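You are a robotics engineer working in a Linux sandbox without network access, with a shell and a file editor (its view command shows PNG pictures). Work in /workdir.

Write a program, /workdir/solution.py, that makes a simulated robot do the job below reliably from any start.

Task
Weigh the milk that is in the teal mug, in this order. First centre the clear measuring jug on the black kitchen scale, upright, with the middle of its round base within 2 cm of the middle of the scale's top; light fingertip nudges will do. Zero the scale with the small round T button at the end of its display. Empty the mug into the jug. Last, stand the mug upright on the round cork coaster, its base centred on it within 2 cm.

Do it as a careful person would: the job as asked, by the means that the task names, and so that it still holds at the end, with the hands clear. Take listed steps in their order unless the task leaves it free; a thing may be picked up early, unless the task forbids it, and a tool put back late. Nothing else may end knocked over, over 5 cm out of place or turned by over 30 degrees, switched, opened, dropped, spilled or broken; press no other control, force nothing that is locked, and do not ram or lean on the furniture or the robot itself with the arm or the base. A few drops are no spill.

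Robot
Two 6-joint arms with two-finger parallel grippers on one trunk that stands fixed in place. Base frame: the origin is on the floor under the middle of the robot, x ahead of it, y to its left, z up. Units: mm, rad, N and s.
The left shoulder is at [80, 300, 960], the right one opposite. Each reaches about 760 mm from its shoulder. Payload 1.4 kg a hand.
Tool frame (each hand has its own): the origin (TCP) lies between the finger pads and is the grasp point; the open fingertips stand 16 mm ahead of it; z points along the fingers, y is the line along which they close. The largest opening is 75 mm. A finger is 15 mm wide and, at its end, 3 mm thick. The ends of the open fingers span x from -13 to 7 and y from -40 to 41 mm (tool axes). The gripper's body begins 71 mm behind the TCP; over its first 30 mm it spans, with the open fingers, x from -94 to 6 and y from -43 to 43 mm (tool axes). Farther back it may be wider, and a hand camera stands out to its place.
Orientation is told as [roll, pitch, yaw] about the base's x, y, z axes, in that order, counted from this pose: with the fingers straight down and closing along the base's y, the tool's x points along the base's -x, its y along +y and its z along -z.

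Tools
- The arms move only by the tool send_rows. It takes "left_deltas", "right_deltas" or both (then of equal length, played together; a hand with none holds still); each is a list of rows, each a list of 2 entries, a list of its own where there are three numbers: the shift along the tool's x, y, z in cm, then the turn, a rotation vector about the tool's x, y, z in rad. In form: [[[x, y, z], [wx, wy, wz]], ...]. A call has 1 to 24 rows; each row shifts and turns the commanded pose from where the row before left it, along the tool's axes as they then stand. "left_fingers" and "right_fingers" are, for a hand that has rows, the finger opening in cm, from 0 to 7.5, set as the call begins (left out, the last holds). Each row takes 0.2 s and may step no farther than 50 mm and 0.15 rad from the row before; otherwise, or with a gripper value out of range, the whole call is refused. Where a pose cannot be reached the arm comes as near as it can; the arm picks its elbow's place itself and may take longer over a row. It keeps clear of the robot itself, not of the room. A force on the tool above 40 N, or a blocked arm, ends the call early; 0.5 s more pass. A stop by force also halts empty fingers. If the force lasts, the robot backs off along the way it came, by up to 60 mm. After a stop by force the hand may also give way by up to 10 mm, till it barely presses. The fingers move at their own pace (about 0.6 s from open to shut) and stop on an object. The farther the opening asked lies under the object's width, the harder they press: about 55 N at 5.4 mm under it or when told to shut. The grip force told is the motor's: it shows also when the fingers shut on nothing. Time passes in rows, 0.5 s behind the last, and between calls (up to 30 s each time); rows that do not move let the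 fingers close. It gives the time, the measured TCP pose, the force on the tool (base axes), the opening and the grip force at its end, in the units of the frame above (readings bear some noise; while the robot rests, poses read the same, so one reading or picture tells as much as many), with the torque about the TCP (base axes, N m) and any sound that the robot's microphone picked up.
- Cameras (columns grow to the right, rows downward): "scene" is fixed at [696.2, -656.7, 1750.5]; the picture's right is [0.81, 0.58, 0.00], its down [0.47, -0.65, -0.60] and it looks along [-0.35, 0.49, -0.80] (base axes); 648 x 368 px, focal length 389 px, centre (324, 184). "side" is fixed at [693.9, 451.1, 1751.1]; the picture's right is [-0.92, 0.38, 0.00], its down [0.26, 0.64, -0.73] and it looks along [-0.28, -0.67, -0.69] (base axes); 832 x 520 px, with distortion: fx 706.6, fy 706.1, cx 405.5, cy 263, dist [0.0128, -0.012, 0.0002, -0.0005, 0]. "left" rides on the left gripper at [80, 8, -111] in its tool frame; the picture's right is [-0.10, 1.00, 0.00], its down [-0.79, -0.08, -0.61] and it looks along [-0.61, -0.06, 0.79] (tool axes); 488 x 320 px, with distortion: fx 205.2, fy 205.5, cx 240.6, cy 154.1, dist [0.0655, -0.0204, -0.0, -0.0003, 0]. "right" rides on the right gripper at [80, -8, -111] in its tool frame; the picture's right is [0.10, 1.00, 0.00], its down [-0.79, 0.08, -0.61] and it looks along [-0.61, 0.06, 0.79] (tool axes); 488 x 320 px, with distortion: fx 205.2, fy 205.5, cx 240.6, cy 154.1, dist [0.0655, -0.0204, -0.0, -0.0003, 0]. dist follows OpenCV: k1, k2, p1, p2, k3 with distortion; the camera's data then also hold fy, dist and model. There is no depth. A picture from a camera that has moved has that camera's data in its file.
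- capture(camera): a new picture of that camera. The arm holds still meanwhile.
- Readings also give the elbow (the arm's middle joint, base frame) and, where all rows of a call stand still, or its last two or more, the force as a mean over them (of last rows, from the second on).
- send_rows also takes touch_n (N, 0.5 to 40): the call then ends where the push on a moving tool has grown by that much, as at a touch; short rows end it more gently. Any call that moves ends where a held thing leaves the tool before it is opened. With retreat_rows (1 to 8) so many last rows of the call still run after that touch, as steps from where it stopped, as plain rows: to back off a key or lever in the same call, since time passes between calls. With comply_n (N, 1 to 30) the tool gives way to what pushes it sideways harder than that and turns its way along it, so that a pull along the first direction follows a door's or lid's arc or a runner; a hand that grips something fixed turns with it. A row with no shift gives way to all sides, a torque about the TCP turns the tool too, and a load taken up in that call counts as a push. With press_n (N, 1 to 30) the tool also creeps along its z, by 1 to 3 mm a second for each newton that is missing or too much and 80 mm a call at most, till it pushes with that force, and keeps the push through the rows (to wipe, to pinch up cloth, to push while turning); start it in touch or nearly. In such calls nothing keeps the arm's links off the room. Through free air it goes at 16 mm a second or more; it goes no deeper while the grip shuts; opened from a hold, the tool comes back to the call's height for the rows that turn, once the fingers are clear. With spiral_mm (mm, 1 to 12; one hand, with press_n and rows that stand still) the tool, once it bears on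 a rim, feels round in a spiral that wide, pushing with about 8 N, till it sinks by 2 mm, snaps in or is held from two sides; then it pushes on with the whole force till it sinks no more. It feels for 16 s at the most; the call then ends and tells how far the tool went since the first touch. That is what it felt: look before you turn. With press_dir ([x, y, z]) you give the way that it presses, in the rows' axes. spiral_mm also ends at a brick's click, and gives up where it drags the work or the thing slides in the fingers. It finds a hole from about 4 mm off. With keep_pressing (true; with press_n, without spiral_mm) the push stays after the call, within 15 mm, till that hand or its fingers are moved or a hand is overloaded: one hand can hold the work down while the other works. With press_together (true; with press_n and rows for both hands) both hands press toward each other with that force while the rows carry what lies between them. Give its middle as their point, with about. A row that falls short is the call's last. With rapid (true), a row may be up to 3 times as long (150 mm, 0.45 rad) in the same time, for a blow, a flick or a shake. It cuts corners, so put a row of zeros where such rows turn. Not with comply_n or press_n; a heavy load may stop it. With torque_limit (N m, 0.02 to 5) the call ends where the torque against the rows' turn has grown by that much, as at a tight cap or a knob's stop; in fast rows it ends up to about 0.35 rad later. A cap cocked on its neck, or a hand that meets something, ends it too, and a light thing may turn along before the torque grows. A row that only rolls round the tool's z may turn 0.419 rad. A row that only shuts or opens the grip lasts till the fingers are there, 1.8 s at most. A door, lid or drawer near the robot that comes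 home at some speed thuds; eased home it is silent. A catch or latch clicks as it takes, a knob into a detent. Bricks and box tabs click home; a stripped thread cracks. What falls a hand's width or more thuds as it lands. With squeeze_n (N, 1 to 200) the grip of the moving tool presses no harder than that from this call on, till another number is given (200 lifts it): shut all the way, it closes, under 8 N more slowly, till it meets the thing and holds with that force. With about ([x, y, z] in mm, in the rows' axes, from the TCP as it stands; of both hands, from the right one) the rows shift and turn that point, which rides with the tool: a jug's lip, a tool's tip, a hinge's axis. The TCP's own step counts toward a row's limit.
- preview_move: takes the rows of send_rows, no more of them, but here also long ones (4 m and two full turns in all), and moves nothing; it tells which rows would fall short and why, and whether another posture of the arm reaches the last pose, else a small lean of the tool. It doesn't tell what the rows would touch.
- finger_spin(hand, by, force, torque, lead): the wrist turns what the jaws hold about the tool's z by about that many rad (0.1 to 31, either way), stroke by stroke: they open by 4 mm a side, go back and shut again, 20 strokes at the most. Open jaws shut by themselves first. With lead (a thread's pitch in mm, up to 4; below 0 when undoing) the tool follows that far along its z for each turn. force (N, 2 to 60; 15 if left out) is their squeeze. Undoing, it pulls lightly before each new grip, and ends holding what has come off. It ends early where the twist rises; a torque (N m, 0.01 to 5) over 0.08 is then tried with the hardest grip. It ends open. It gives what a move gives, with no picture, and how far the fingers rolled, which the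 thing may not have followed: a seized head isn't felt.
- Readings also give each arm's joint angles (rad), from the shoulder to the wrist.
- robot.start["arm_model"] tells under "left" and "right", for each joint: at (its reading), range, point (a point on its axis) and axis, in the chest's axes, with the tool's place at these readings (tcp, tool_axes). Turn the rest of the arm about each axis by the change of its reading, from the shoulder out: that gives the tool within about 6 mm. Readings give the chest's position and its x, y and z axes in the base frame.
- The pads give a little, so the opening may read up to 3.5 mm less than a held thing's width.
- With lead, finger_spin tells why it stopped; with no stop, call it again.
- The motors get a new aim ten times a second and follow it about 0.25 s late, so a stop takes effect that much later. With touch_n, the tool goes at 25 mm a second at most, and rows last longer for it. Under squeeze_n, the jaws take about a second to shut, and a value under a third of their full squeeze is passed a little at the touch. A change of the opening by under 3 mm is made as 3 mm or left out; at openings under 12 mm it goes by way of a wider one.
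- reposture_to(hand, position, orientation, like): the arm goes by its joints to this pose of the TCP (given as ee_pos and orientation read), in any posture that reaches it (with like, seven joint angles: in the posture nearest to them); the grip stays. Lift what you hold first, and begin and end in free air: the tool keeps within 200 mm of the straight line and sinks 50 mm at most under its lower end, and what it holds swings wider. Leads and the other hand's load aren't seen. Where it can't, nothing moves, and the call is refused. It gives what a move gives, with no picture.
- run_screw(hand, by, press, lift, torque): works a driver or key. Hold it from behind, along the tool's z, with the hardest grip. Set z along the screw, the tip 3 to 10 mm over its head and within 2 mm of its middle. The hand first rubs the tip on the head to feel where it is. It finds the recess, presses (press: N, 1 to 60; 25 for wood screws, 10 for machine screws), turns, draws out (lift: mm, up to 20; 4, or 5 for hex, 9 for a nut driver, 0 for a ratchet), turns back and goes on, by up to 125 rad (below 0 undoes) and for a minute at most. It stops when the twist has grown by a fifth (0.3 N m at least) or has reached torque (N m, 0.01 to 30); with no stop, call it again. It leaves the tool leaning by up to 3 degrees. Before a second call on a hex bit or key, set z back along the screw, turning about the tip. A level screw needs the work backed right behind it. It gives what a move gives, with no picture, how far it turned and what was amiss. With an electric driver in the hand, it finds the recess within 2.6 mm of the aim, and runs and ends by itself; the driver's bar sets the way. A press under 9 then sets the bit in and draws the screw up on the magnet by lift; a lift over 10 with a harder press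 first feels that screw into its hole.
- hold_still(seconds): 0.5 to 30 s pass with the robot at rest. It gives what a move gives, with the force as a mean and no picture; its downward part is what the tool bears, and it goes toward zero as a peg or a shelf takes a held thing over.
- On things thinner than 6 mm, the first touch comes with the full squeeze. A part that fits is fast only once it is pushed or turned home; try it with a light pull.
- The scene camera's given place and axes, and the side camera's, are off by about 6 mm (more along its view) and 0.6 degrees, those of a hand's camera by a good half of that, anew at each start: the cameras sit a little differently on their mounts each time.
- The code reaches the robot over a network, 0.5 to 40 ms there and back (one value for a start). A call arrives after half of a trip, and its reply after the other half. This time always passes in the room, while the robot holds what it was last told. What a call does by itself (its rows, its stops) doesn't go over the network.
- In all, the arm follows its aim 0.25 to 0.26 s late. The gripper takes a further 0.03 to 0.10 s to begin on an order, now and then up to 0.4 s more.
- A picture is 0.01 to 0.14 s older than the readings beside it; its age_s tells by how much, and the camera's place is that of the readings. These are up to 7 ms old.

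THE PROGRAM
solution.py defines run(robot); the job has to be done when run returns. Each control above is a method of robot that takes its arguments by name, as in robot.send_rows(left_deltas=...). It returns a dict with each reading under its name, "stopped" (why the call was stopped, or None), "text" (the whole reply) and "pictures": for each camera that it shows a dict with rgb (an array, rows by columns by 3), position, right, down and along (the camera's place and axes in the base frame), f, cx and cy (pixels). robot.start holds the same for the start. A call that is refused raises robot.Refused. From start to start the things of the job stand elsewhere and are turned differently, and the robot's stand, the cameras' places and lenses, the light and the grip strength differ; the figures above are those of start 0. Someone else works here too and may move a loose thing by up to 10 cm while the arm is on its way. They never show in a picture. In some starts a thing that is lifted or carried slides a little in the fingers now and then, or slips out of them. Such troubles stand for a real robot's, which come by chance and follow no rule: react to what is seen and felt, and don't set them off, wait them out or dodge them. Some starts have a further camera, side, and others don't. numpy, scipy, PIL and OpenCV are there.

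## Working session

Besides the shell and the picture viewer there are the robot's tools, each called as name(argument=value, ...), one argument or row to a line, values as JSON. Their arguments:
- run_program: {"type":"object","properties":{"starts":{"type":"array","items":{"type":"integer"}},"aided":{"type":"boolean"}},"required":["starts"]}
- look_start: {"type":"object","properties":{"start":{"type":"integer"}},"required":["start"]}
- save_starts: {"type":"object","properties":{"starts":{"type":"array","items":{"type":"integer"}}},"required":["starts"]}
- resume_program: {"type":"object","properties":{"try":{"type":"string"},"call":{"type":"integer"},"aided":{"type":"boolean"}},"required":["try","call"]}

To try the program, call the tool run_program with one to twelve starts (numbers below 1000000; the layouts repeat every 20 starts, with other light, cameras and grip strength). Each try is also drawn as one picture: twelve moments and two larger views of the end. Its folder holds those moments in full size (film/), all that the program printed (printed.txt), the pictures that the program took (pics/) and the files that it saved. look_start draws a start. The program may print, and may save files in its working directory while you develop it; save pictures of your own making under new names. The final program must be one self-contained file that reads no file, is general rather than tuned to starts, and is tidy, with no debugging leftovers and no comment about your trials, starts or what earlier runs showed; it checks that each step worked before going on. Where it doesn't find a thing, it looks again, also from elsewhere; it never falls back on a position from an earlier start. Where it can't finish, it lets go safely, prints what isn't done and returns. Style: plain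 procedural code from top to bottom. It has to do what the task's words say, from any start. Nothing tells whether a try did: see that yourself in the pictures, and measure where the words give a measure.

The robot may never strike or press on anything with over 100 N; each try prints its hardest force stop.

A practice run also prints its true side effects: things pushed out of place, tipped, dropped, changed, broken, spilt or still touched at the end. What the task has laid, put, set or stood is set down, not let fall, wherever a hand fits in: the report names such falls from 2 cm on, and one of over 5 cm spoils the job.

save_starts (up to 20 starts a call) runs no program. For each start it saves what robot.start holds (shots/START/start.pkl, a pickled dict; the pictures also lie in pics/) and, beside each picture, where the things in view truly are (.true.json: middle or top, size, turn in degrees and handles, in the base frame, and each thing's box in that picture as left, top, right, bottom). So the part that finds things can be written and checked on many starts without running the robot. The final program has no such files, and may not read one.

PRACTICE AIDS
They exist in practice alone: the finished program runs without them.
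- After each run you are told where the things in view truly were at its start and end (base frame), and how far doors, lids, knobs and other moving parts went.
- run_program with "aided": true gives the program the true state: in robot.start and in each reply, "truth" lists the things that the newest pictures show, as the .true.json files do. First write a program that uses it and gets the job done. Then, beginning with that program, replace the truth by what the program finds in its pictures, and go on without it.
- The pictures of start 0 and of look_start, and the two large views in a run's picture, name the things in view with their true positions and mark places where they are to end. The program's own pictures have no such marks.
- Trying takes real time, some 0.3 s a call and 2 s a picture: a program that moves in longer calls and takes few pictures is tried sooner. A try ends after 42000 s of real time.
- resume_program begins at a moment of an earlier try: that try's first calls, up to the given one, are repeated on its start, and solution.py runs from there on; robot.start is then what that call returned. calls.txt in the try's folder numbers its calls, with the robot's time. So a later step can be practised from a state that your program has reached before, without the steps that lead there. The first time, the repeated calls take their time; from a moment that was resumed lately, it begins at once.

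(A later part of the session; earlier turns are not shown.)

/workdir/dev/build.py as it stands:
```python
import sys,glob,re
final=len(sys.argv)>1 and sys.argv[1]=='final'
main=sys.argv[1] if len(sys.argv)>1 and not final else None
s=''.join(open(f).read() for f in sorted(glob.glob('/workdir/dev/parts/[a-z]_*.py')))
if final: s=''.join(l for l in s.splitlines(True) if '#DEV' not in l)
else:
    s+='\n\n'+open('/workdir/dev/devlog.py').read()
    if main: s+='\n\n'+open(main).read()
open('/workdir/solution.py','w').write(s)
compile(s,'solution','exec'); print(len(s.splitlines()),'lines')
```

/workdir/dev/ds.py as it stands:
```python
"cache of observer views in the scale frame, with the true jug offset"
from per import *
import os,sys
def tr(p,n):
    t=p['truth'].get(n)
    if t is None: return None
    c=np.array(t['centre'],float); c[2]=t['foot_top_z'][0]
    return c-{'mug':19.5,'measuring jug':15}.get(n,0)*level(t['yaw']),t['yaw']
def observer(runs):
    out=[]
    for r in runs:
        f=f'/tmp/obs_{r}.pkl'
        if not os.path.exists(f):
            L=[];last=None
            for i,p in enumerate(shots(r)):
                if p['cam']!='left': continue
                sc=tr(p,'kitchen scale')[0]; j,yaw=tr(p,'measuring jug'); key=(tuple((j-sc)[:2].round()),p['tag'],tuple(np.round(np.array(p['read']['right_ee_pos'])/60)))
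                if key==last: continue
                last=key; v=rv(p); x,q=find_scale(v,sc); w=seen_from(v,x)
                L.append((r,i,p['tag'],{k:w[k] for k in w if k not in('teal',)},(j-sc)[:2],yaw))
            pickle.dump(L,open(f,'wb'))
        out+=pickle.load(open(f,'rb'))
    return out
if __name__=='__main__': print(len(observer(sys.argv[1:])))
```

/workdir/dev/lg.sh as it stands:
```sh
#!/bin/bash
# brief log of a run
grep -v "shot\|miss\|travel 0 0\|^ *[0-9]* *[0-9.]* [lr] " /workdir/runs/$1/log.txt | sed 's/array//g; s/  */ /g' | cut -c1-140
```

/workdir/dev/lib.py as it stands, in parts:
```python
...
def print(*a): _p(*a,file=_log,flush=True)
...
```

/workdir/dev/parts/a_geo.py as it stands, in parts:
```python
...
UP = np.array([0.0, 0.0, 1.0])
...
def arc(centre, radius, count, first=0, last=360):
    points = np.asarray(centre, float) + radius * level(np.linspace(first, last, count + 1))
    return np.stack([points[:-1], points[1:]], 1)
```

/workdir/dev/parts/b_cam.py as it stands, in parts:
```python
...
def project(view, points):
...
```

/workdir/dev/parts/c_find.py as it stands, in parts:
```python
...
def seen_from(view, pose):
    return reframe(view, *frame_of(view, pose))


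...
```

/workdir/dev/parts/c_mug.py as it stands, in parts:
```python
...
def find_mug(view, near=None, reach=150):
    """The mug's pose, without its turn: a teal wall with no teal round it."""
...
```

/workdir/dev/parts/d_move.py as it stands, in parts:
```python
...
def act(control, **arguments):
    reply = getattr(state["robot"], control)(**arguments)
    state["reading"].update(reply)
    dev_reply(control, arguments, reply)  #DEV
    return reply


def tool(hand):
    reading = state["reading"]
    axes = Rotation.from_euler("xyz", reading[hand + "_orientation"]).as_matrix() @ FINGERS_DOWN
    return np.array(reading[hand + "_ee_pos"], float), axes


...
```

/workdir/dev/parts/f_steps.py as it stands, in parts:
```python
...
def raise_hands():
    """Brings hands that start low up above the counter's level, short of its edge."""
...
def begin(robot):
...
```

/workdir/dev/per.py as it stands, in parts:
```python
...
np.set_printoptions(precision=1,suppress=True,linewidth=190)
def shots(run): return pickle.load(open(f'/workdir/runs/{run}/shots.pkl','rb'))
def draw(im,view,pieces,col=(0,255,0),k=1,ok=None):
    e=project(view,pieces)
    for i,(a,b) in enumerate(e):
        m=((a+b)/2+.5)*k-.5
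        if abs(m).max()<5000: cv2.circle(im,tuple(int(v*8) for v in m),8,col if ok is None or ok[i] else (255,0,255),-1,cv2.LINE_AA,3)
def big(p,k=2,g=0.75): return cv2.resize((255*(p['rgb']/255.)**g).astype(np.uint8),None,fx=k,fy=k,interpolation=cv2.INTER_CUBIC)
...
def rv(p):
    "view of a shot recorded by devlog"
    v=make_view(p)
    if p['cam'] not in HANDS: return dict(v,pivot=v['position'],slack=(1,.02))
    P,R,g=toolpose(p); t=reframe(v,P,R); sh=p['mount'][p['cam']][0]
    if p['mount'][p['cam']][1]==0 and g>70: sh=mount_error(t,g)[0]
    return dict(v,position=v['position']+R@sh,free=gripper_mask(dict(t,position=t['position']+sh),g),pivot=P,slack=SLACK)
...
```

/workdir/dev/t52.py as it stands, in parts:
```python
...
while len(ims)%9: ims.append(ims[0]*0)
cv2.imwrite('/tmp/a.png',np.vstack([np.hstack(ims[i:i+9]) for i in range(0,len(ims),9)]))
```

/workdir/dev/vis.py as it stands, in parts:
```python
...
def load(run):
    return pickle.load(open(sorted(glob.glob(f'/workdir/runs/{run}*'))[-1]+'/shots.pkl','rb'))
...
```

```bash
cd /workdir/dev && ./lg.sh 012_start26 | sed -n '/## take mug/,$p' | head -30; echo ------; ./lg.sh 012_start30 | sed -n '/## take mug/,$p' | head -30; echo -----; ./lg.sh 012_start1 | sed -n '/## stand/,$p' | head -40
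```

```text
## take mug call 40
 see mug [ 629.5 -334.7 0. -5.4 1.2 0.5] 0.92 -true [-1.7 1.7 -6.8]
 handle 90 0.57 expected None
 mug yaw 90.0 true (([ 630. , -333.5, 920. ]), 90.0, 0)
## turn mug call 42
 plan -40.0 -1 28 80.0
 see mug [ 626.5 -333. -0. -4.5 0.3 -0.5] 0.78 -true [-2.3 1.1 -3.9]
 handle 91 0.57 expected 90.0
 mug yaw 91.0 true (([ 630. , -333.5, 920. ]), 90.0, 0)
 see mug [ 780.3 -344.7 0. -9.3 0.4 0.6] 0.4 -true [148.7 -10.3 -11.1]
## take mug call 49
 see mug [ 688.3 -312.7 0. -5.4 6.3 -4.6] 0.35 -true [68.5 35. 1. ]
 see mug [ 626.9 -338.9 -0. 0. -0. 0. ] 0.88 -true [-3.1 -5.4 0. ]
 see mug [ 623.6 -329.4 -0. 0.1 -0. 0. ] 0.97 -true [-6.4 4.1 0.1]
 travel 60 30
 see mug [ 629.2 -335.1 0. 0.4 1.2 4.2] 0.87 -true [-10.7 1.1 -9.2]
 handle 83 0.57 expected None
 mug yaw 83.0 true (([ 630. , -333.5, 920. ]), 90.0, 0)
## turn mug call 55
 plan -40.0 -1 28 70.0
 see mug [ 625.6 -333. -0. -5.6 0.1 -1. ] 0.78 -true [-2.2 0.8 -4. ]
 handle 91 0.58 expected 83.0
 mug yaw 91.0 true (([ 630. , -333.5, 920. ]), 90.0, 0)
 see mug [ 778. -343.6 0. -6.7 0.2 1.6] 0.47 -true [144.1 -9.5 -11.4]
## take mug call 60
 see mug [ 701.4 -308.7 -0. -8.3 3.8 -2.3] 0.37 -true [76.8 33.4 -4.2]
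 see mug [ 626.7 -338.9 -0. 0. -0. 0. ] 0.92 -true [-3.3 -5.4 0. ]
 see mug [ 623.6 -329.7 -0. 0.1 0. 0. ] 0.93 -true [-6.4 3.8 0.1]
 see mug [ 626.6 -335. 0. -6.8 1.4 -0. ] 0.85 -true [-3.4 1.9 -7. ]
 handle 90 0.57 expected None
------
## take mug call 40
 see mug [ 699.2 -378.5 0. -4. -1.1 -0. ] 0.83 -true [-0.7 -2.6 -3.5]
 handle 91 0.58 expected None
 mug yaw 91.0 true (([ 700. , -378.5, 920. ]), 90.0, 0)
## turn mug call 42
 plan -40.0 -1 28 40.0
 see mug [ 700.3 -378.3 0. -1.8 -0.8 0.2] 0.75 -true [-0.1 -1.7 -1. ]
 handle 90 0.58 expected 91.0
 mug yaw 90.0 true (([ 700. , -378.5, 920. ]), 90.0, 0)
 see mug [ 832.7 -479.3 -0. -11.4 2.3 7.2] 0.3 -true [113.6 -94.6 -31.8]
 turned (([ 703.3, -370.5, 919. ]), 122.0, 2)
## take mug call 56
 see mug [ 710.1 -370.7 0. -2.1 -0.4 2. ] 0.87 -true [-0. -1.1 -6.7]
 handle 120 0.58 expected 130.0
 mug yaw 121.0 true (([ 705.3, -370.5, 920. ]), 122.0, 0)
## turn mug call 58
 plan -30.0 -1 28 20.0
 see mug [ 699.8 -367.1 0. -3.3 -1.5 -1.2] 0.78 -true [-2.8 -0.1 0.5]
 handle 121 0.31 expected 121.0
 mug yaw 121.0 true (([ 705.3, -370.5, 920. ]), 122.0, 0)
 see mug [ 816.3 -434.2 -0. 0. 0.6 -0.1] 0.4 -true [111.3 -62.2 0. ]
## take mug call 64
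 see mug [ 844.8 -383. -0. -13.3 -2.9 4.7] 0.4 -true [126.9 -20.3 -26.3]
 handle 100 0.73 expected None
 mug yaw 100.0 true (([ 705.3, -370.5, 920. ]), 122.0, 0)
## turn mug call 66
-----
## stand call 86
 mug offset [ 1. -1.1 -0. -0.5 -0.8 -1. ] 0.72 0.67
 travel 0 40
 see coaster [ 528.3 -501. 0. 2.4 -5.4 5.5] 0.34 -true [ 38.7 -31.4 -4.9]
 see coaster [ 655.2 -421.2 0. -2.6 -1.8 5.8] 0.35 -true [164.1 55.8 -28.2]
 see coaster [ 575.3 -568.3 -0. 9.4 2.2 -4.1] 0.19 -true [103.2 -84.2 7.2]
 see coaster [ 640.3 -685.3 -0. -0.2 0. -0. ] 0.23 -true [ 162.3 -204.3 -0.2]
 see coaster [ 482.4 -479.1 0. 0.2 0. 0. ] 0.41 -true [4.4 1.9 0.2]
 see coaster [ 645.5 -421. 0. 4.9 -4. 6.1] 0.35 -true [152.8 50.5 -24. ]
 see coaster [ 738.5 -365.2 -0. 6.1 -0.4 4.6] 0.27 -true [252.1 115.1 -11.6]
 see coaster [ 840.2 -378.9 0. 8.3 -2.3 2.4] 0.2 -true [357.7 97.7 0.2]
 see coaster [ 486.4 -475.5 0. 0.3 -0. 0. ] 0.44 -true [8.4 5.5 0.3]
 see coaster [ 482.5 -479.1 -0. 0.1 -0. 0. ] 0.56 -true [4.5 1.9 0.1]
 see coaster [ 487.4 -467.9 -0. -0.9 -1.5 -1.4] 0.48 -true [13.4 8.9 8.5]
 see coaster [ 479.3 -476.9 -0. 8.9 -3.7 -0.8] 0.45 -true [ 2.7 -2.8 13.5]
 mug offset [-18.2 2.7 -0. -2.6 -0.1 0.3] 0.73 0.52
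 see coaster [ 637.7 -642.2 -0. -9.5 -1.2 2.8] 0.24 -true [ 153. -164. -17.1]
 see coaster [ 640.7 -685.6 0. 0.2 -0. -0. ] 0.28 -true [ 162.7 -204.7 0.2]
 see coaster [ 482.7 -479.7 0. -0.1 -0. -0. ] 0.32 -true [ 4.7 1.3 -0.1]
 see coaster [ 486.8 -476.2 0.1 0.2 -0. 0. ] 0.45 -true [8.7 4.8 0.2]
 see coaster [ 482.5 -479.2 -0.1 0. 0. -0. ] 0.56 -true [4.5 1.8 0. ]
 see coaster [ 488.3 -467.3 0. -2.5 -1.9 -1.3] 0.48 -true [13.9 8.3 7.9]
 see coaster [ 639.7 -414.6 -0. 5. -1. 5.6] 0.28 -true [150.7 64.4 -19. ]
 see coaster [ 593.2 -561.1 0. 8.5 2.1 -2.6] 0.13 -true [118.9 -77.2 5.7]
 see coaster [ 645.2 -423.5 -0.1 3.6 -3.5 6.4] 0.33 -true [152.9 49.6 -23.5]
 see coaster [ 576.1 -586.8 0. -5.6 -2.3 -6.8] 0.16 -true [ 108.3 -109.2 7.2]
 see coaster [ 642.8 -421.3 -0. 4.3 -1.7 5.7] 0.32 -true [153.1 56.3 -20.3]
 see coaster [ 608.1 -582.9 0. 0.3 0.4 0.1] 0.11 -true [ 130. -101.3 -1.1]
 see coaster [ 486.6 -474.8 0. 0.2 -0. 0. ] 0.51 -true [8.6 6.2 0.2]
 see coaster [ 482.3 -479.4 -0. 0.1 -0. 0. ] 0.6 -true [4.3 1.6 0.1]
 see coaster [ 776.8 -187.8 -0. 6.1 6.2 -5.8] 0.21 -true [312. 307.4 61.3]
 see coaster [ 647.5 -403.4 -0. 0. -1.8 4.9] 0.3 -true [159.7 73.9 -22.6]
 see coaster [ 715.6 -406.4 -0. -19.7 -2.8 5. ] 0.18 -true [228.2 69.4 -33.4]
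 see coaster [ 636.7 -422.2 -0. 4.5 -2.4 5.4] 0.31 -true [147.8 54. -18.2]
 see coaster [ 573.7 -559.3 -0. 4.3 -0.6 -3.4] 0.12 -true [100.6 -79.1 8.6]
 see coaster [ 483.1 -476.5 -0. -0. 0. -0. ] 0.48 -true [ 5.1 4.5 -0. ]
 see coaster [ 482.3 -479. -0.1 0.1 0. 0. ] 0.59 -true [4.3 2. 0.1]
 see coaster [853.6 -0.2 -0. -6.6 1.4 6. ] 0.3 -true [355. 485.7 -57.6]
 see coaster [ 628. -397.6 0. -9. -0.6 5.4] 0.32 -true [138.3 82. -31.4]
 see coaster [ 588.4 -544.3 0. -9. -4.8 6. ] 0.41 -true [102.1 -69.9 -2.2]
```

```bash
cd /workdir/dev && grep -n "" ../runs/012_start12/log.txt | sed -n '/at handle/,/## take mug call 84/p' | sed 's/array//g; s/  */ /g' | cut -c1-170 | head -40; grep -B6 -m1 "at handle" ../runs/012_start12/log.txt | sed 's/  */ /g' | cut -c1-170; grep "shot\|## \|see coaster" ../runs/012_start1/log.txt | sed -n '/## stand/,$p' | head -30 | cut -c1-30 | tr '\n' ';'; grep -A8 "## turn mug" ../runs/012_start26/log.txt | grep shot | head -3
```

```text
150: at handle (([ 541.9, -399.8, 920. ]), 150.0, 0)
151: 77 89.7 r [ 492.6 -370.2 985.1] e [0. 0. 0.] [0. 0. 0.] F [-3.4, 1.0, -0.1] g 9.8 57.7
152: 78 91.2 r [ 489.1 -372.1 1019.4] e [ -7.5 1.1 -21.4] [0.5 3.7 0.4] F [-1.7, -1.0, -0.4] g 10.2 57.9
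153: miss [2.7 1.7 4.7] [ 5. -0.1 -1.6] sag [ 0. 0. 6. 0. -12. 0.]
154: lifted (([ 536.9, -398.8, 919. ]), 150.0, 4)
155: shot 28 right
156: mug offset [ 2.5 1.3 0. -28.5 -1.7 -5.5] 0.67 0.56
157: shot 29 left
158: see scale [505.3 -48.7 3.4 8.7 -4.9 0.5] 0.95 -true [ 3.9 -11.6 16.5]
159: see jug [ 0. 0.8 18. ] 0.52 0.36 true (([-1.1, 2.5]), 105.0, 0) digits 1
160:## pour call 80
161: pour [11.8 15.3 60. 90. ]
162: travel 0 0
163: !! stopped in row 9 (right hand): the held thing left the tool; the commanded pose is now the measured one []
164: 81 95.9 r [ 478.7 -264.6 1166.3] e [ 7.9 -50.4 -58.9] [ 0.1 1.3 -28.9] F [-1.0, 0.4, -0.3] g 0.0 44.5
165: 82 97.0 r [ 478.7 -264.4 1166.2] e [0. 0. 0.] [0. 0. 0.] F [-0.9, 0.4, 0.3] g 40.0 0.1
166: 83 98.2 r [ 477.9 -264. 1214. ] e [-0.8 0.4 -0.2] [-0. -0.3 0.1] F [-4.1, 0.9, -5.2] g 40.0 0.2
167: 84 99.3 r [ 393.9 -316.1 1214.6] e [ 1.2 -0.7 0.4] [-0.1 -0.2 -0.2] F [3.3, 0.5, 2.6] g 40.0 0.1
168:## take mug call 84
205: at handle (([ 495.3, -257.3, 920. ]), -160.0, 0)
206: 103 113.5 r [ 443.7 -279.8 982.9] e [0. 0. 0.] [0. 0. 0.] F [-2.8, 0.6, 0.2] g 9.7 57.3
207: 104 115.0 r [ 431.6 -279.6 999.1] e [-15.5 -0.9 -38.3] [-0.3 8.1 -0.5] F [-0.2, -0.3, -8.5] g 9.7 58.3
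208: miss [10.2 -1. 21.7] [ -8.4 -15.2 2. ] sag [ 0. 0. 6. 0. -12. 0.]
209: 105 116.1 r [ 437.3 -279.2 1016.2] e [-18.1 0.2 -44. ] [ 0.4 9.4 -0.8] F [5.2, -2.3, -3.7] g 9.7 58.3
210: miss [ 4.5 -1.4 4.6] [-3.8 -3.3 1. ] sag [ 1.9 -1. 14.8 -8.4 -27.2 2. ]
211: lifted (([ 487.2, -259. , 945. ]), -159.0, 4)
212: shot 39 right
213: mug offset [ 3.7 -0. -0. -1.4 -0.8 -1.1] 0.68 0.52
214: shot 40 left
215: see scale [505.4 -48.4 3.5 8.3 -5. 0.5] 0.97 -true [ 4. -11.6 16.4]
216: see jug [ 0. 0.8 18. ] 0.53 0.36 true (([-1.1, 2.5]), 105.0, 0) digits 1
217:## pour call 107
218: pour [10.1 13.6 60. 90. ]
219: travel 60 0
220: 108 122.3 r [ 479.1 -217. 1198.3] e [ -0.5 -7.2 -22.3] [-1.5 4.8 -2.2] F [-1.7, -1.5, -4.1] g 9.7 58.0
221: miss [ -8.7 -0.8 -17.2] [-3.1 14. 6.1] sag [ 1.9 -1. 14.8 -8.4 -27.2 2. ]
222: 109 123.0 r [ 470.8 -217.4 1183.8] e [ -0.7 -7.2 -19.1] [-1.5 4.8 -1.9] F [5.5, -2.4, 1.7] g 9.7 57.8
223: miss [-0.4 -0.4 -2.7] [-0.4 0. -1.4] sag [ -0.2 1.6 10.1 -11.5 -13.1 8. ]
224: shot 41 right
225: mug offset [ 0.9 -0.4 -0. -1.6 0.4 0.8] 0.7 0.64
 shot 27 side
 handle side 0.9 0.81 150 0.42
 mug yaw 150.0 true (array([ 541.9, -399.8, 920. ]), 150.0, 0)
 74 86.5 r [ 451.2 -347.5 989.2] e [-1.9 0. 1.1] [0.5 0. 0.6] F [-3.5, 0.0, 0.2] g 49.7 0.1
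 75 87.8 r [ 487.7 -370.1 981.7] e [-4.1 0.3 -2.4] [0.4 0.5 0.1] F [-4.8, 1.1, -2.1] g 49.7 0.1
 76 88.6 r [ 492.6 -370. 985. ] e [-3.3 0.8 -1.5] [0.6 0.3 0.2] F [-4.2, 1.2, -0.1] g 49.7 0.1
 at handle (array([ 541.9, -399.8, 920. ]), 150.0, 0)
## stand call 86;   shot 33 right;   shot 34 right;   see coaster [ 528.3 -501.  ;   shot 35 right;   see coaster [ 655.2 -421.2 ;   shot 36 right;   see coaster [ 575.3 -568.3 ;   shot 37 side;   see coaster [ 640.3 -685.3 ;   shot 38 scene;   see coaster [ 482.4 -479.1 ;   shot 39 right;   see coaster [ 645.5 -421.  ;   shot 40 right;   see coaster [ 738.5 -365.2 ;   shot 41 right;   see coaster [ 840.2 -378.9 ;   shot 42 side;   see coaster [ 486.4 -475.5 ;   shot 43 scene;   see coaster [ 482.5 -479.1 ;   shot 44 right;   see coaster [ 487.4 -467.9 ;   shot 45 right;   see coaster [ 479.3 -476.9 ;   shot 46 right;   shot 47 right;   see coaster [ 637.7 -642.2 ;   shot 48 side;   shot 17 right
   shot 23 right
   shot 29 right
```

```bash
cd /workdir/dev && cat > show2.py <<'EOF'
import pickle,sys,cv2,numpy as np
W=int(sys.argv[1]); nc=int(sys.argv[2]); ims=[]
for a in sys.argv[3:]:
    run,sel=a.split(':'); sh=pickle.load(open(f'/workdir/runs/{run}/shots.pkl','rb'))
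    for i in map(int,sel.split(',')):
        p=sh[i]; im=p['rgb'][:,:,::-1]
        if p['cam'] in('left','right'): im=im[::-1,::-1]
        im=cv2.resize(im,(W,int(W*im.shape[0]/im.shape[1])),interpolation=cv2.INTER_CUBIC)
        c=np.zeros((int(W*.66),W,3),np.uint8); c[:im.shape[0]]=im[:c.shape[0]]
        cv2.putText(c,f"{run[9:]} {i} {p['cam']}",(5,20),0,0.6,(0,255,0),2); ims.append(c)
while len(ims)%nc: ims.append(ims[0]*0)
cv2.imwrite('/tmp/a.png',np.vstack([np.hstack(ims[i:i+nc]) for i in range(0,len(ims),nc)]))
EOF
python show2.py 488 3 012_start1:33,34,39,45,47 012_start26:16,17 012_start12:28,39
```

```text
(no output)
```

View /tmp/a.png

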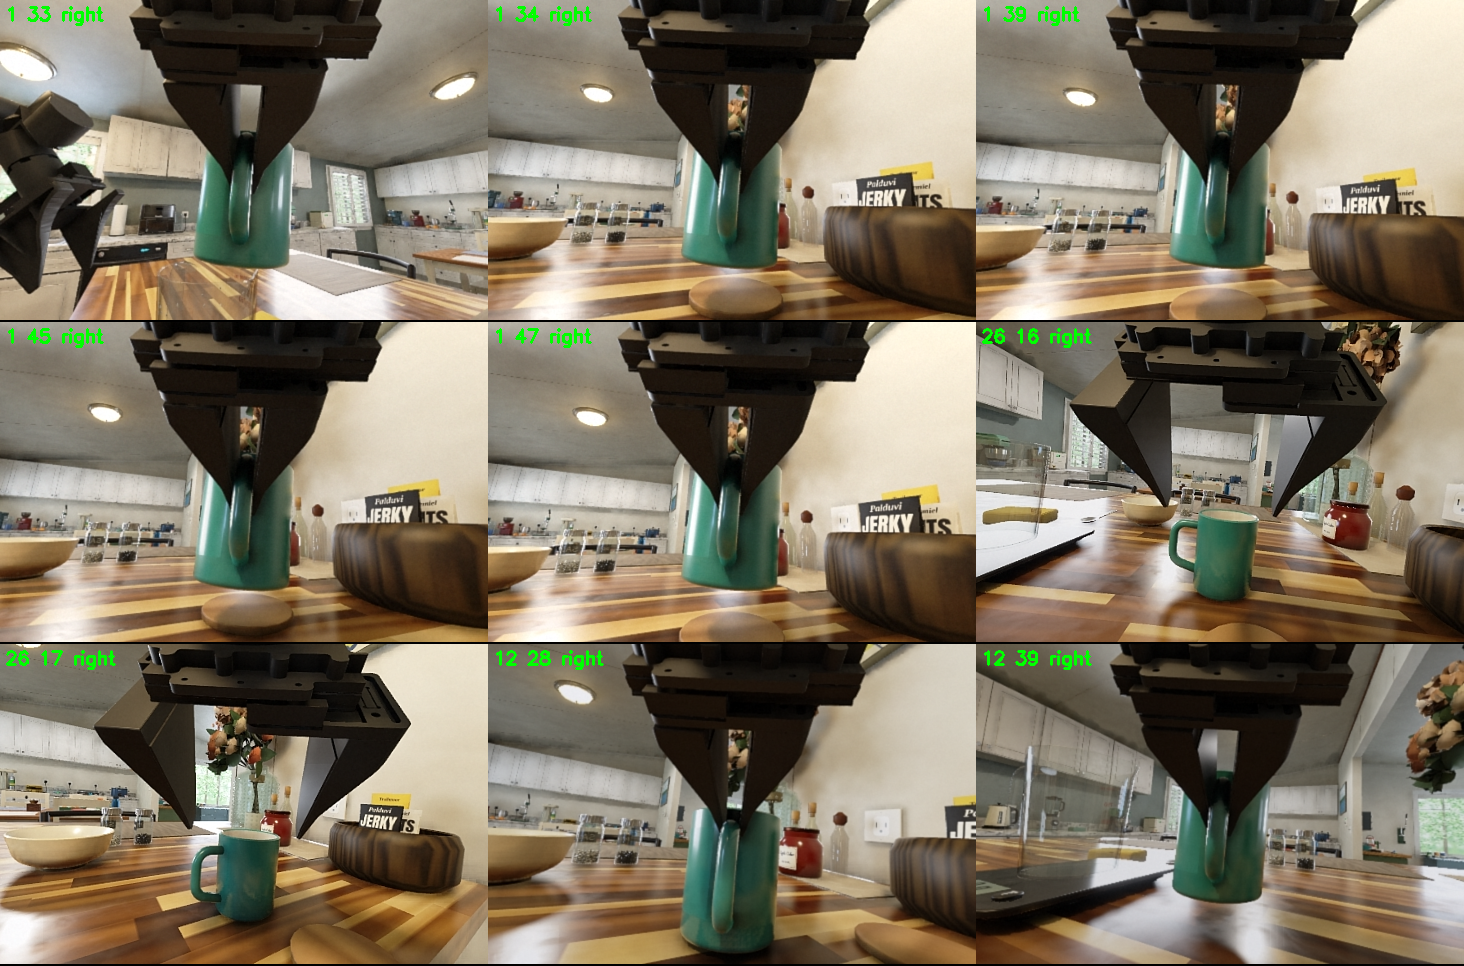

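```bash
cd /workdir/dev && for r in 012_start1 012_start23 012_start35; do echo == $r; ./lg.sh $r | grep "mug offset\|true lip\|lifted\|^##\| over\| on \|left\|mug - \|turned\|plan\|!!\|error" | sed -n '/take mug/,$p' | cut -c1-110 | head -34; done; python show2.py 400 4 012_start1:$(grep -B1 "mug offset" ../runs/012_start1/log.txt | grep "shot.*right" | awk '{print $2}' | head -4 | paste -sd,) 012_start26:18 012_start12:18,23 012_start30:18
```

```text
== 012_start1
## take mug call 39
## turn mug call 41
 plan -40.0 -1 42 80.0
 turned (([ 519.1, -290.7, 919. ]), 169.0, 2)
## take mug call 54
 lifted (([ 515. , -286.4, 949. ]), 167.0, 2)
 mug offset [ 3.9 1. -0. -2. 0.2 -1.1] 0.67 0.41
## pour call 69
 mug offset [ 1.6 -0.5 -0. -0.6 1.6 -4.8] 0.73 0.65
 mug offset [12.9 3. -0. -2.2 0.4 -0.7] 0.53 0.5
 error [ -3.1 -13.3 -0.7]
 mug offset [ 1.9 19. -0. 10.7 -3.7 -4.5] 0.97 0.79
 error [11.3 -8.5 13.9]
 error [ 2. -15.9 -0.4]
 true lip [ 32.5 -27.6 92.3] tilt 26 true-believed [ 3.7 1.2 -12.3] jug true-believed [ -1.6 14.3 -11.9]
 true lip [13.7 -3.9 68.4] tilt 42 true-believed [ 4.8 -1.8 -14.8] jug true-believed [ -1.6 14.3 -11.9]
 true lip [ 3.9 3.8 18.3] tilt 108 true-believed [ 10.7 -0.9 -13. ] jug true-believed [ -1.6 14.3 -11.9]
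 true lip [ 3.8 3.7 17.3] tilt 108 true-believed [ 10.5 -1.2 -13.1] jug true-believed [ -1.6 14.3 -11.9]
## stand call 86
 mug offset [ 1. -1.1 -0. -0.5 -0.8 -1. ] 0.72 0.67
 mug offset [-18.2 2.7 -0. -2.6 -0.1 0.3] 0.73 0.52
 over (([ 501.5, -284.7, 942. ]), -179.0, 1) (([ 473., -484., 920.]), 83.0, 0)
 on (([ 503.5, -284.7, 920. ]), -179.0, 1)
 left (([ 502.5, -284.3, 920. ]), -178.0, 0)
== 012_start23
## take mug call 37
## turn mug call 39
 plan -40.0 -1 42 80.0
 turned (([ 534.9, -320.7, 917. ]), 166.0, 3)
## take mug call 51
 lifted (([ 530. , -324.4, 945. ]), 167.0, 3)
 mug offset [ 5.6 0.1 -0. -1. -0.6 0. ] 0.67 0.39
## pour call 66
 mug offset [ 0.6 -0. -0. -1.2 -0.2 1.2] 0.67 0.61
 mug offset [-5.9 1.2 0. 1.2 0.3 -1.8] 0.62 0.6
 error [4.7 3.4 0. ]
 mug offset [-9.3 2. -0. 6.2 1. -1.5] 0.97 0.74
 error [5.5 7.4 5. ]
 error [ 4.1 3.7 -0.1]
 true lip [ 31. -14.1 96.6] tilt 31 true-believed [-0.5 1. 0.7] jug true-believed [-7.8 -2.2 3.3]
 true lip [11.1 -6.8 69.4] tilt 47 true-believed [-0.1 1.2 0.1] jug true-believed [-7.8 -2.2 3.3]
 true lip [-2.4 4.4 26.2] tilt 115 true-believed [-1.8 2.1 4.9] jug true-believed [-7.8 -2.2 3.3]
 true lip [-2.5 4.4 25.2] tilt 115 true-believed [-1.8 1.9 4.3] jug true-believed [-7.8 -2.2 3.3]
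## stand call 84
 mug offset [-0.9 -1.1 -0. -0.4 -0.4 -0.8] 0.7 0.6
 mug offset [ 2.6 0.5 -0. 1.7 1.4 0.1] 0.65 0.49
 over (([ 434.5, -541.3, 943. ]), 148.0, 2) (([ 434., -539., 920.]), -17.0, 0)
 on (([ 436.5, -542.3, 927. ]), 148.0, 1)
 left (([ 436.5, -542.3, 927. ]), 148.0, 0)
 mug - coaster [ 3.3 -5. 5.8] [ 2.5 -3.3 7. ]
== 012_start35
## take mug call 59
## turn mug call 61
 plan -40.0 1 42 70.0
 turned (([ 538.6, -480.7, 920. ]), 163.0, 0)
## take mug call 73
 lifted (([ 535.7, -481.4, 948. ]), 164.0, 2)
 mug offset [ 0.8 -0.7 -0. -1.7 -0.7 1.6] 0.7 0.45
## pour call 87
 mug offset [ 4.8 -0.3 0. -1.4 1. -7.4] 0.73 0.69
 mug offset [-13.6 16.2 0. -4.1 0.1 -0.9] 0.45 0.47
 error [21.3 -0.9 3.5]
 mug offset [-21.1 8.2 -0. 14.2 1.7 -3.8] 0.98 0.9
 error [15.9 14.6 12. ]
 mug offset [-20.5 5.8 -0. 5.1 -0.7 -0.4] 0.93 0.92
 error [15.6 13.6 6.7]
 error [12.4 9.6 5. ]
 true lip [ 34.1 -13.3 97.9] tilt 32 true-believed [0.5 1.5 0.4] jug true-believed [-9.1 -4.7 -2. ]
 true lip [ 5.1 -12. 67.2] tilt 47 true-believed [0.9 0.6 0.8] jug true-believed [-9.1 -4.7 -2. ]
 true lip [-10. -0.9 19.4] tilt 114 true-believed [-3.7 2. 5.5] jug true-believed [-9.1 -4.7 -2. ]
 true lip [-10.2 -0.9 18.4] tilt 114 true-believed [-3.5 1.8 5. ] jug true-believed [-9.1 -4.7 -2. ]
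## stand call 104
 mug offset [ 3.1 0.7 -0. 2.1 -1.2 -1.5] 0.7 0.62
 mug offset [-9.4 -0.8 0. -0.7 1.2 -1.5] 0.72 0.51
 over (([ 389.5, -462.5, 942. ]), 154.0, 1) (([ 396., -468., 920.]), -121.0, 0)
 on (([ 391.5, -463.5, 927. ]), 154.0, 0)
 left (([ 391.4, -463.9, 927. ]), 153.0, 0)
 mug - coaster [-3.8 2. 2. ] [-4.6 4.1 7. ]
```

View /tmp/a.png

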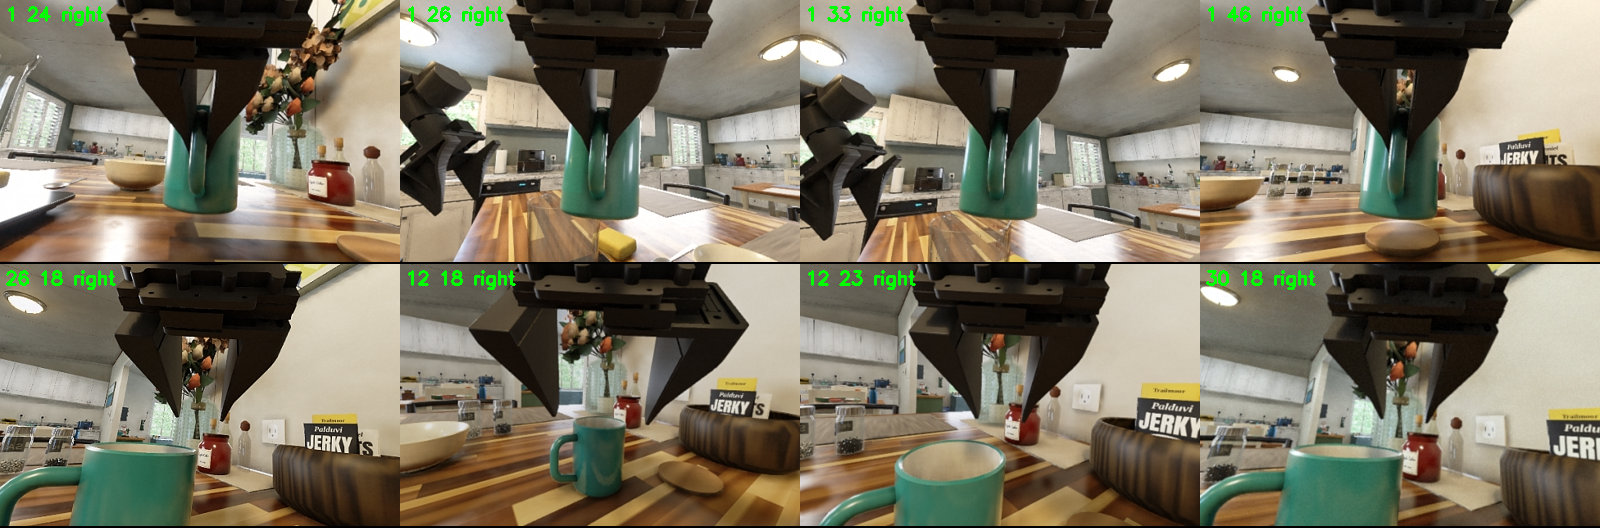

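```bash
cd /workdir/dev && cat > t54.py <<'EOF'
from ds import *
ims=[]
for run in '010_start0 011_start8 012_start23 012_start35 012_start12'.split():
    S=shots(run); i=[i for i,p in enumerate(S) if p['cam']=='right'][-1]; p=S[i]; v=rv(p); m=tr(p,'mug'); c=tr(p,'coaster')[0]
    pose,sup,teal=find_mug(v,m[0]); own=seen_from(v,pose); print(run,i,(c-m[0]).round(),pose,sup)
    im=big(p,4); draw(im,own,arc(c-m[0]+UP*7,47,40),k=4); u=(project(own,np.zeros(3))*4).astype(int)
    ims.append(np.pad(im,((400,400),(400,400),(0,0)))[u[1]+400-150:u[1]+400+200,u[0]+400-260:u[0]+400+260][::-1,::-1])
ims.append(ims[0]*0)
cv2.imwrite('/tmp/a.png',np.vstack([np.hstack(ims[i:i+3]) for i in range(0,6,3)])[:,:,::-1])
EOF
OMP_NUM_THREADS=1 python t54.py
```

```text
010_start0 64 [-9.  7. -7.] [ 455.9 -455.1    0.     9.3   -1.3   -3.3] 0.8
011_start8 37 [-33.  -9.  -7.] [ 517.1 -391.1   -0.     6.4    0.1   -0.3] 0.8
012_start23 36 [-3.  3. -7.] [ 432.  -539.4    0.     1.3   -1.3    0.1] 0.7833333333333333
012_start35 51 [ 5. -4. -7.] [ 391.8 -466.7    0.     4.4    2.8   -0.8] 0.7833333333333333
012_start12 52 [ 6. -2. -7.] [ 450.9 -534.9   -0.    12.9   -3.1    0.4] 0.7833333333333333
```

View /tmp/a.png

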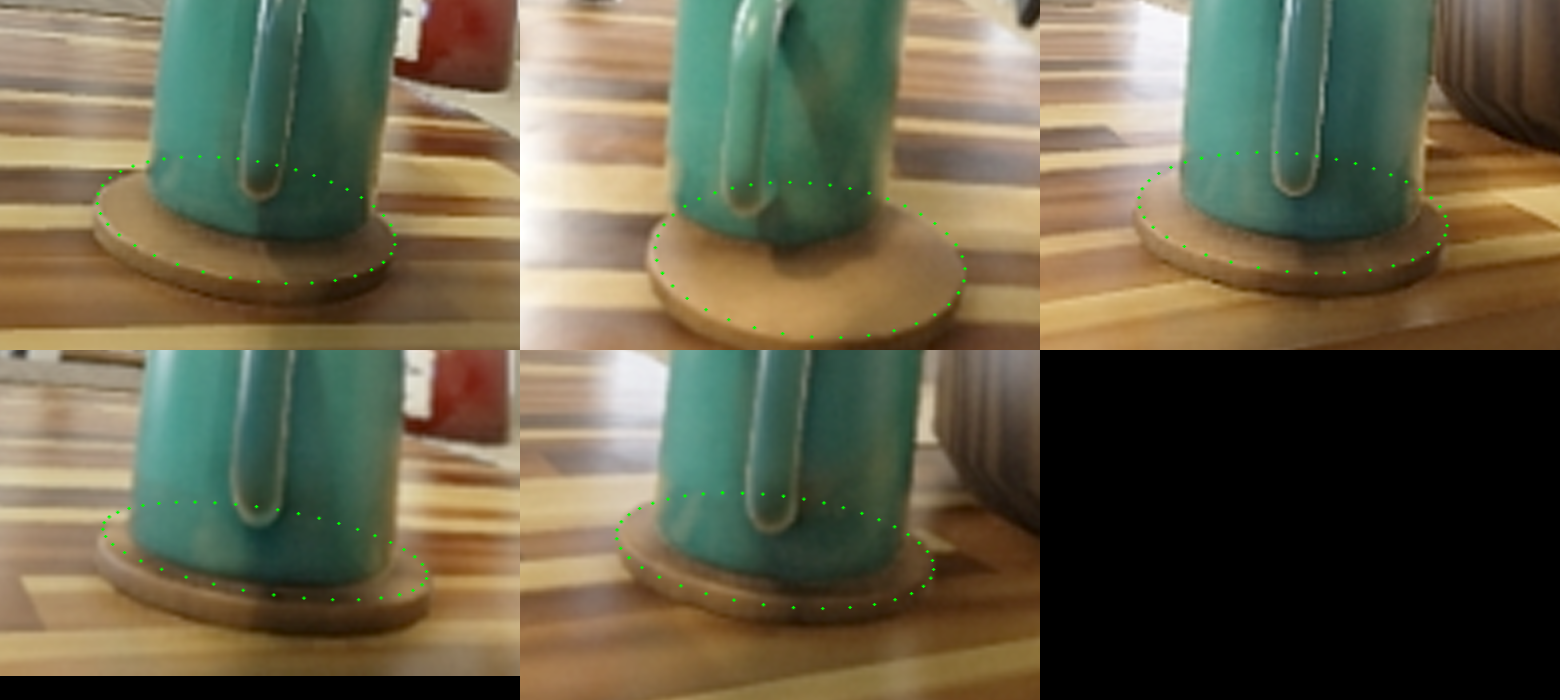

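```bash
cd /workdir/dev && sed -n '/## stand/,$p' ../runs/011_start8/log.txt | grep -v "miss\|shot" | sed 's/array//g; s/  */ /g' | cut -c1-150
```

```text
## stand call 89
 travel 0 40
 90 116.9 r [ 361.9 -361.8 1035.4] e [ 13.3 7.8 -18.3] [3.2 0.5 2. ] F [3.1, -1.9, 1.3] g 9.3 59.5
 91 117.6 r [ 353.8 -371.8 1051.2] e [ 13.2 7. -25.2] [3.8 0.4 1.5] F [2.3, -0.2, -4.4] g 9.3 59.0
 see coaster [ 488.2 -400.2 -0. -0.5 0.3 0.1] 0.48 -true [ 4.9 3.4 -0.9]
 mug offset [ 0.8 0.7 -0. 2.5 -0.5 -2.4] 0.67 0.5
 travel 0 0
 94 118.8 r [ 402.1 -378. 1028.5] e [ 15.2 9. -14.9] [ 3.4 -0. 1.7] F [-1.0, -1.1, -0.6] g 9.3 59.1
 see coaster [ 488.3 -399.7 -0. -1.5 0.1 -0.2] 0.42 -true [ 5.8 3.6 -1.2]
 96 120.2 r [ 437.5 -383.1 1000. ] e [ 15.9 12. -18. ] [3.2 0.6 1.7] F [-2.2, -1.5, -3.0] g 9.3 58.7
 97 120.9 r [ 437.3 -386.6 1000.7] e [ 17.8 13.3 -16. ] [3.5 0.4 1.8] F [1.7, 0.4, -0.7] g 9.3 59.3
 over (([ 490. , -399.4, 943. ]), 167.0, 0) (([ 483., -403., 920.]), 96.0, 0)
 98 123.2 r [ 460.6 -380.9 981.9] e [25.2 6.9 3.1] [ 1.1 -3.3 1.1] F [-7.2, -0.9, -3.0] g 9.3 58.9
 on (([ 514.1, -395.1, 924. ]), 168.0, 3)
 99 124.4 r [ 463.6 -379.4 985.4] e [0. 0. 0.] [0. 0. 0.] F [-3.3, -0.6, -0.3] g 49.3 0.1
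 100 126.1 r [ 386.9 -364. 1026.1] e [29.5 6.4 2.3] [ 1.9 -5.5 2.1] F [0.7, 0.4, -3.0] g 49.3 0.0
 left (([ 516.1, -394.1, 927. ]), 168.0, 0)
 travel 0 0
 101 127.0 r [ 394.5 -372.1 1033.7] e [28.4 7.7 6.2] [ 2. -5.7 1.6] F [-3.6, 2.0, -4.3] g 75.1 0.0
 102 127.8 r [ 374.7 -380.5 1026. ] e [30.6 7.8 -1.3] [ 2.4 -5.1 2.2] F [1.9, 2.2, -4.3] g 75.1 0.0
 103 128.5 r [ 373.4 -382.7 1030.9] e [29.8 5.3 -0.3] [ 2. -5.3 2. ] F [0.6, -0.7, -1.8] g 75.1 0.1
 104 129.2 r [ 373.6 -381.4 1032.8] e [29.7 4.3 1.7] [ 1.8 -5.3 1.6] F [-1.0, -0.5, -1.2] g 75.1 0.1
 see mug [ 517.1 -391.1 0. 6.5 0.1 -0.3] 0.8 -true [1.5 3.1 0.2]
```

```bash
cd /workdir/dev && grep -h "!!" ../runs/01[0-2]*/log.txt | grep -v click | cut -c1-330 | head; grep -B2 -A4 "out of reach" ../runs/011_start8/log.txt | sed 's/array//g; s/  */ /g' | cut -c1-130 | head -24
```

```text
   !! None [('right hand out of reach, approached as far as the arm can', "row 1 (row 1: the arm can't take that pose from this posture; short by 0.0 mm and 0.052 rad)")]
   !! None [('right hand out of reach, approached as far as the arm can', "row 3 (row 3: the arm can't take that pose from this posture; short by 6.0 mm and 0.0 rad)")]
   !! None [('right hand out of reach, approached as far as the arm can', "row 12 (row 12: the arm can't take that pose from this posture; short by 7.0 mm and 0.052 rad)")]
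   !! stopped in row 9 (right hand): the held thing left the tool; the commanded pose is now the measured one []
 pour [16.3 19.8 60. 90. ]
 travel 0 40
 !! None [('right hand out of reach, approached as far as the arm can', "row 12 (row 12: the arm can't take that pose from this po
 69 84.2 r [ 467.4 -173.7 1234.4] e [ 1.4 -4.8 11.2] [-2. 5.6 -4.6] F [-2.3, -1.2, -3.9] g 9.6 58.9
 miss [ -5.3 -9.4 -58.8] [-21.5 12.4 17.9] sag [ 0.8 1.6 22.4 9.3 -28. -0.7]
 70 85.6 r [ 469.5 -178. 1151.9] e [ 9.1 -0.1 -11.4] [-0.4 1.2 -0.4] F [-0.2, 1.1, -4.9] g 9.6 58.9
 miss [-7.4 -5.1 23.7] [ 8.9 12.5 -15.9] sag [ 2.8 -5.5 -25.7 -12.2 -15.6 17.2]
```

```bash
cd /workdir/dev && cat > m3.py <<'EOF'
def run(robot):
    begin(robot); raise_hands()
    Z=[0,0,0]
    def rows(r,t):
        rep=act('send_rows',right_deltas=r); p,R=tool('right'); print(t,p,np.round(rep['right_orientation'],2).tolist(),[str(rep[k])[:90] for k in rep if 'reach' in k], [l[:160] for l in rep['text'].splitlines() if 'command' in l])
    rows([[Z,Z]],'start')
    rows([[[0,0,-4.],Z]]*7,'up 280, last rows short')
    rows([[[0,0,4.],Z]]*7,'down 280')
    rows([[[0,0,-4.],Z]]*7+[[[0,0,4.],Z]]*7,'up and down in one call')
EOF
python build.py m3.py
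```

```text
1350 lines
```

run_program(
  starts=[0],
  aided=true,
)

```text
start 0: the program ran to its end; ended at 5 s after 4 calls; force stops 1, the hardest at 62 N; side effects: none; picture: runs/013_start0/film.png
truly, at the start (base frame, mm): measuring jug middle [538.0, -80.0, 1010.0], turned 90.0 degrees; kitchen scale middle [500.0, -50.0, 929.0], turned -90.0 degrees; kitchen scale tare button middle [414.0, -105.0, 939.0], slid to -0.0 (shut 0.0, open 2.0); mug middle [671.0, -333.0, 968.0], turned 90.0 degrees; coaster middle [455.0, -448.0, 923.0], turned -10.0 degrees; jerky pouch middle [465.0, -705.0, 1020.0], turned -180.0 degrees; mints pouch middle [450.0, -750.0, 1017.0], turned -180.0 degrees; wooden catch-all bowl middle [465.0, -750.0, 970.0], turned 90.0 degrees; baking cabinet drawer middle [582.0, 385.0, 774.0], slid to 0.0 (shut 0.0, open 385.0); trail mix pouch middle [485.0, -795.0, 1035.0], turned -180.0 degrees; linen cabinet top drawer middle [582.0, -460.0, 774.0], slid to 0.0 (shut 0.0, open 385.0); sponge middle [660.0, 60.0, 934.0]
truly, at the end (base frame, mm): measuring jug middle [538.0, -80.0, 1010.0], turned 90.0 degrees; kitchen scale middle [500.0, -50.0, 929.0], turned -90.0 degrees; kitchen scale tare button middle [414.0, -105.0, 939.0], slid to -0.0 (shut 0.0, open 2.0); mug middle [671.0, -333.0, 968.0], turned 90.0 degrees; coaster middle [455.0, -448.0, 923.0], turned -10.0 degrees; jerky pouch middle [465.0, -705.0, 1020.0], turned -180.0 degrees; mints pouch middle [450.0, -750.0, 1017.0], turned -180.0 degrees; wooden catch-all bowl middle [465.0, -750.0, 970.0], turned 90.0 degrees; baking cabinet drawer middle [582.0, 385.0, 774.0], slid to 0.0 (shut 0.0, open 385.0); trail mix pouch middle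 [485.0, -795.0, 1035.0], turned -180.0 degrees; linen cabinet top drawer middle [582.0, -460.0, 774.0], slid to 0.0 (shut 0.0, open 385.0); sponge middle [660.0, 60.0, 934.0]
truly, parts that move: kitchen scale tare button slides from 0 (shut) to 2 (open) mm: -0 at the start, -0 to -0 on the way, -0 at the end; baking cabinet drawer slides from 0 (shut) to 385 (open) mm: 0 at the start, 0 to 0 on the way, 0 at the end; linen cabinet top drawer slides from 0 (shut) to 385 (open) mm: 0 at the start, 0 to 0 on the way, 0 at the end
start [ 237.  -463.3 1034.5] [-0.01, 0.0, -0.0] [] []
up 280, last rows short [ 236.9 -463.2 1034.6] [-0.01, 0.0, -0.0] ['row 1 (row 1: joint 4 at its end (1 is at the shoulder); short by 40.0 mm and 0.0 rad)'] []
down 280 [ 240.1 -468.7  873.2] [-0.02, -0.01, -0.0] [] ['stopped in row 6 (right hand): the force on the tool passed its limit at 62 N (the readings are from after the stop); the commanded pose is now the measured one']
up and down in one call [ 237.4 -464.4 1039.7] [-0.03, -0.01, -0.01] ['row 5 (row 5: joint 4 at its end (1 is at the shoulder); short by 32.0 mm and 0.0 rad)'] []
```

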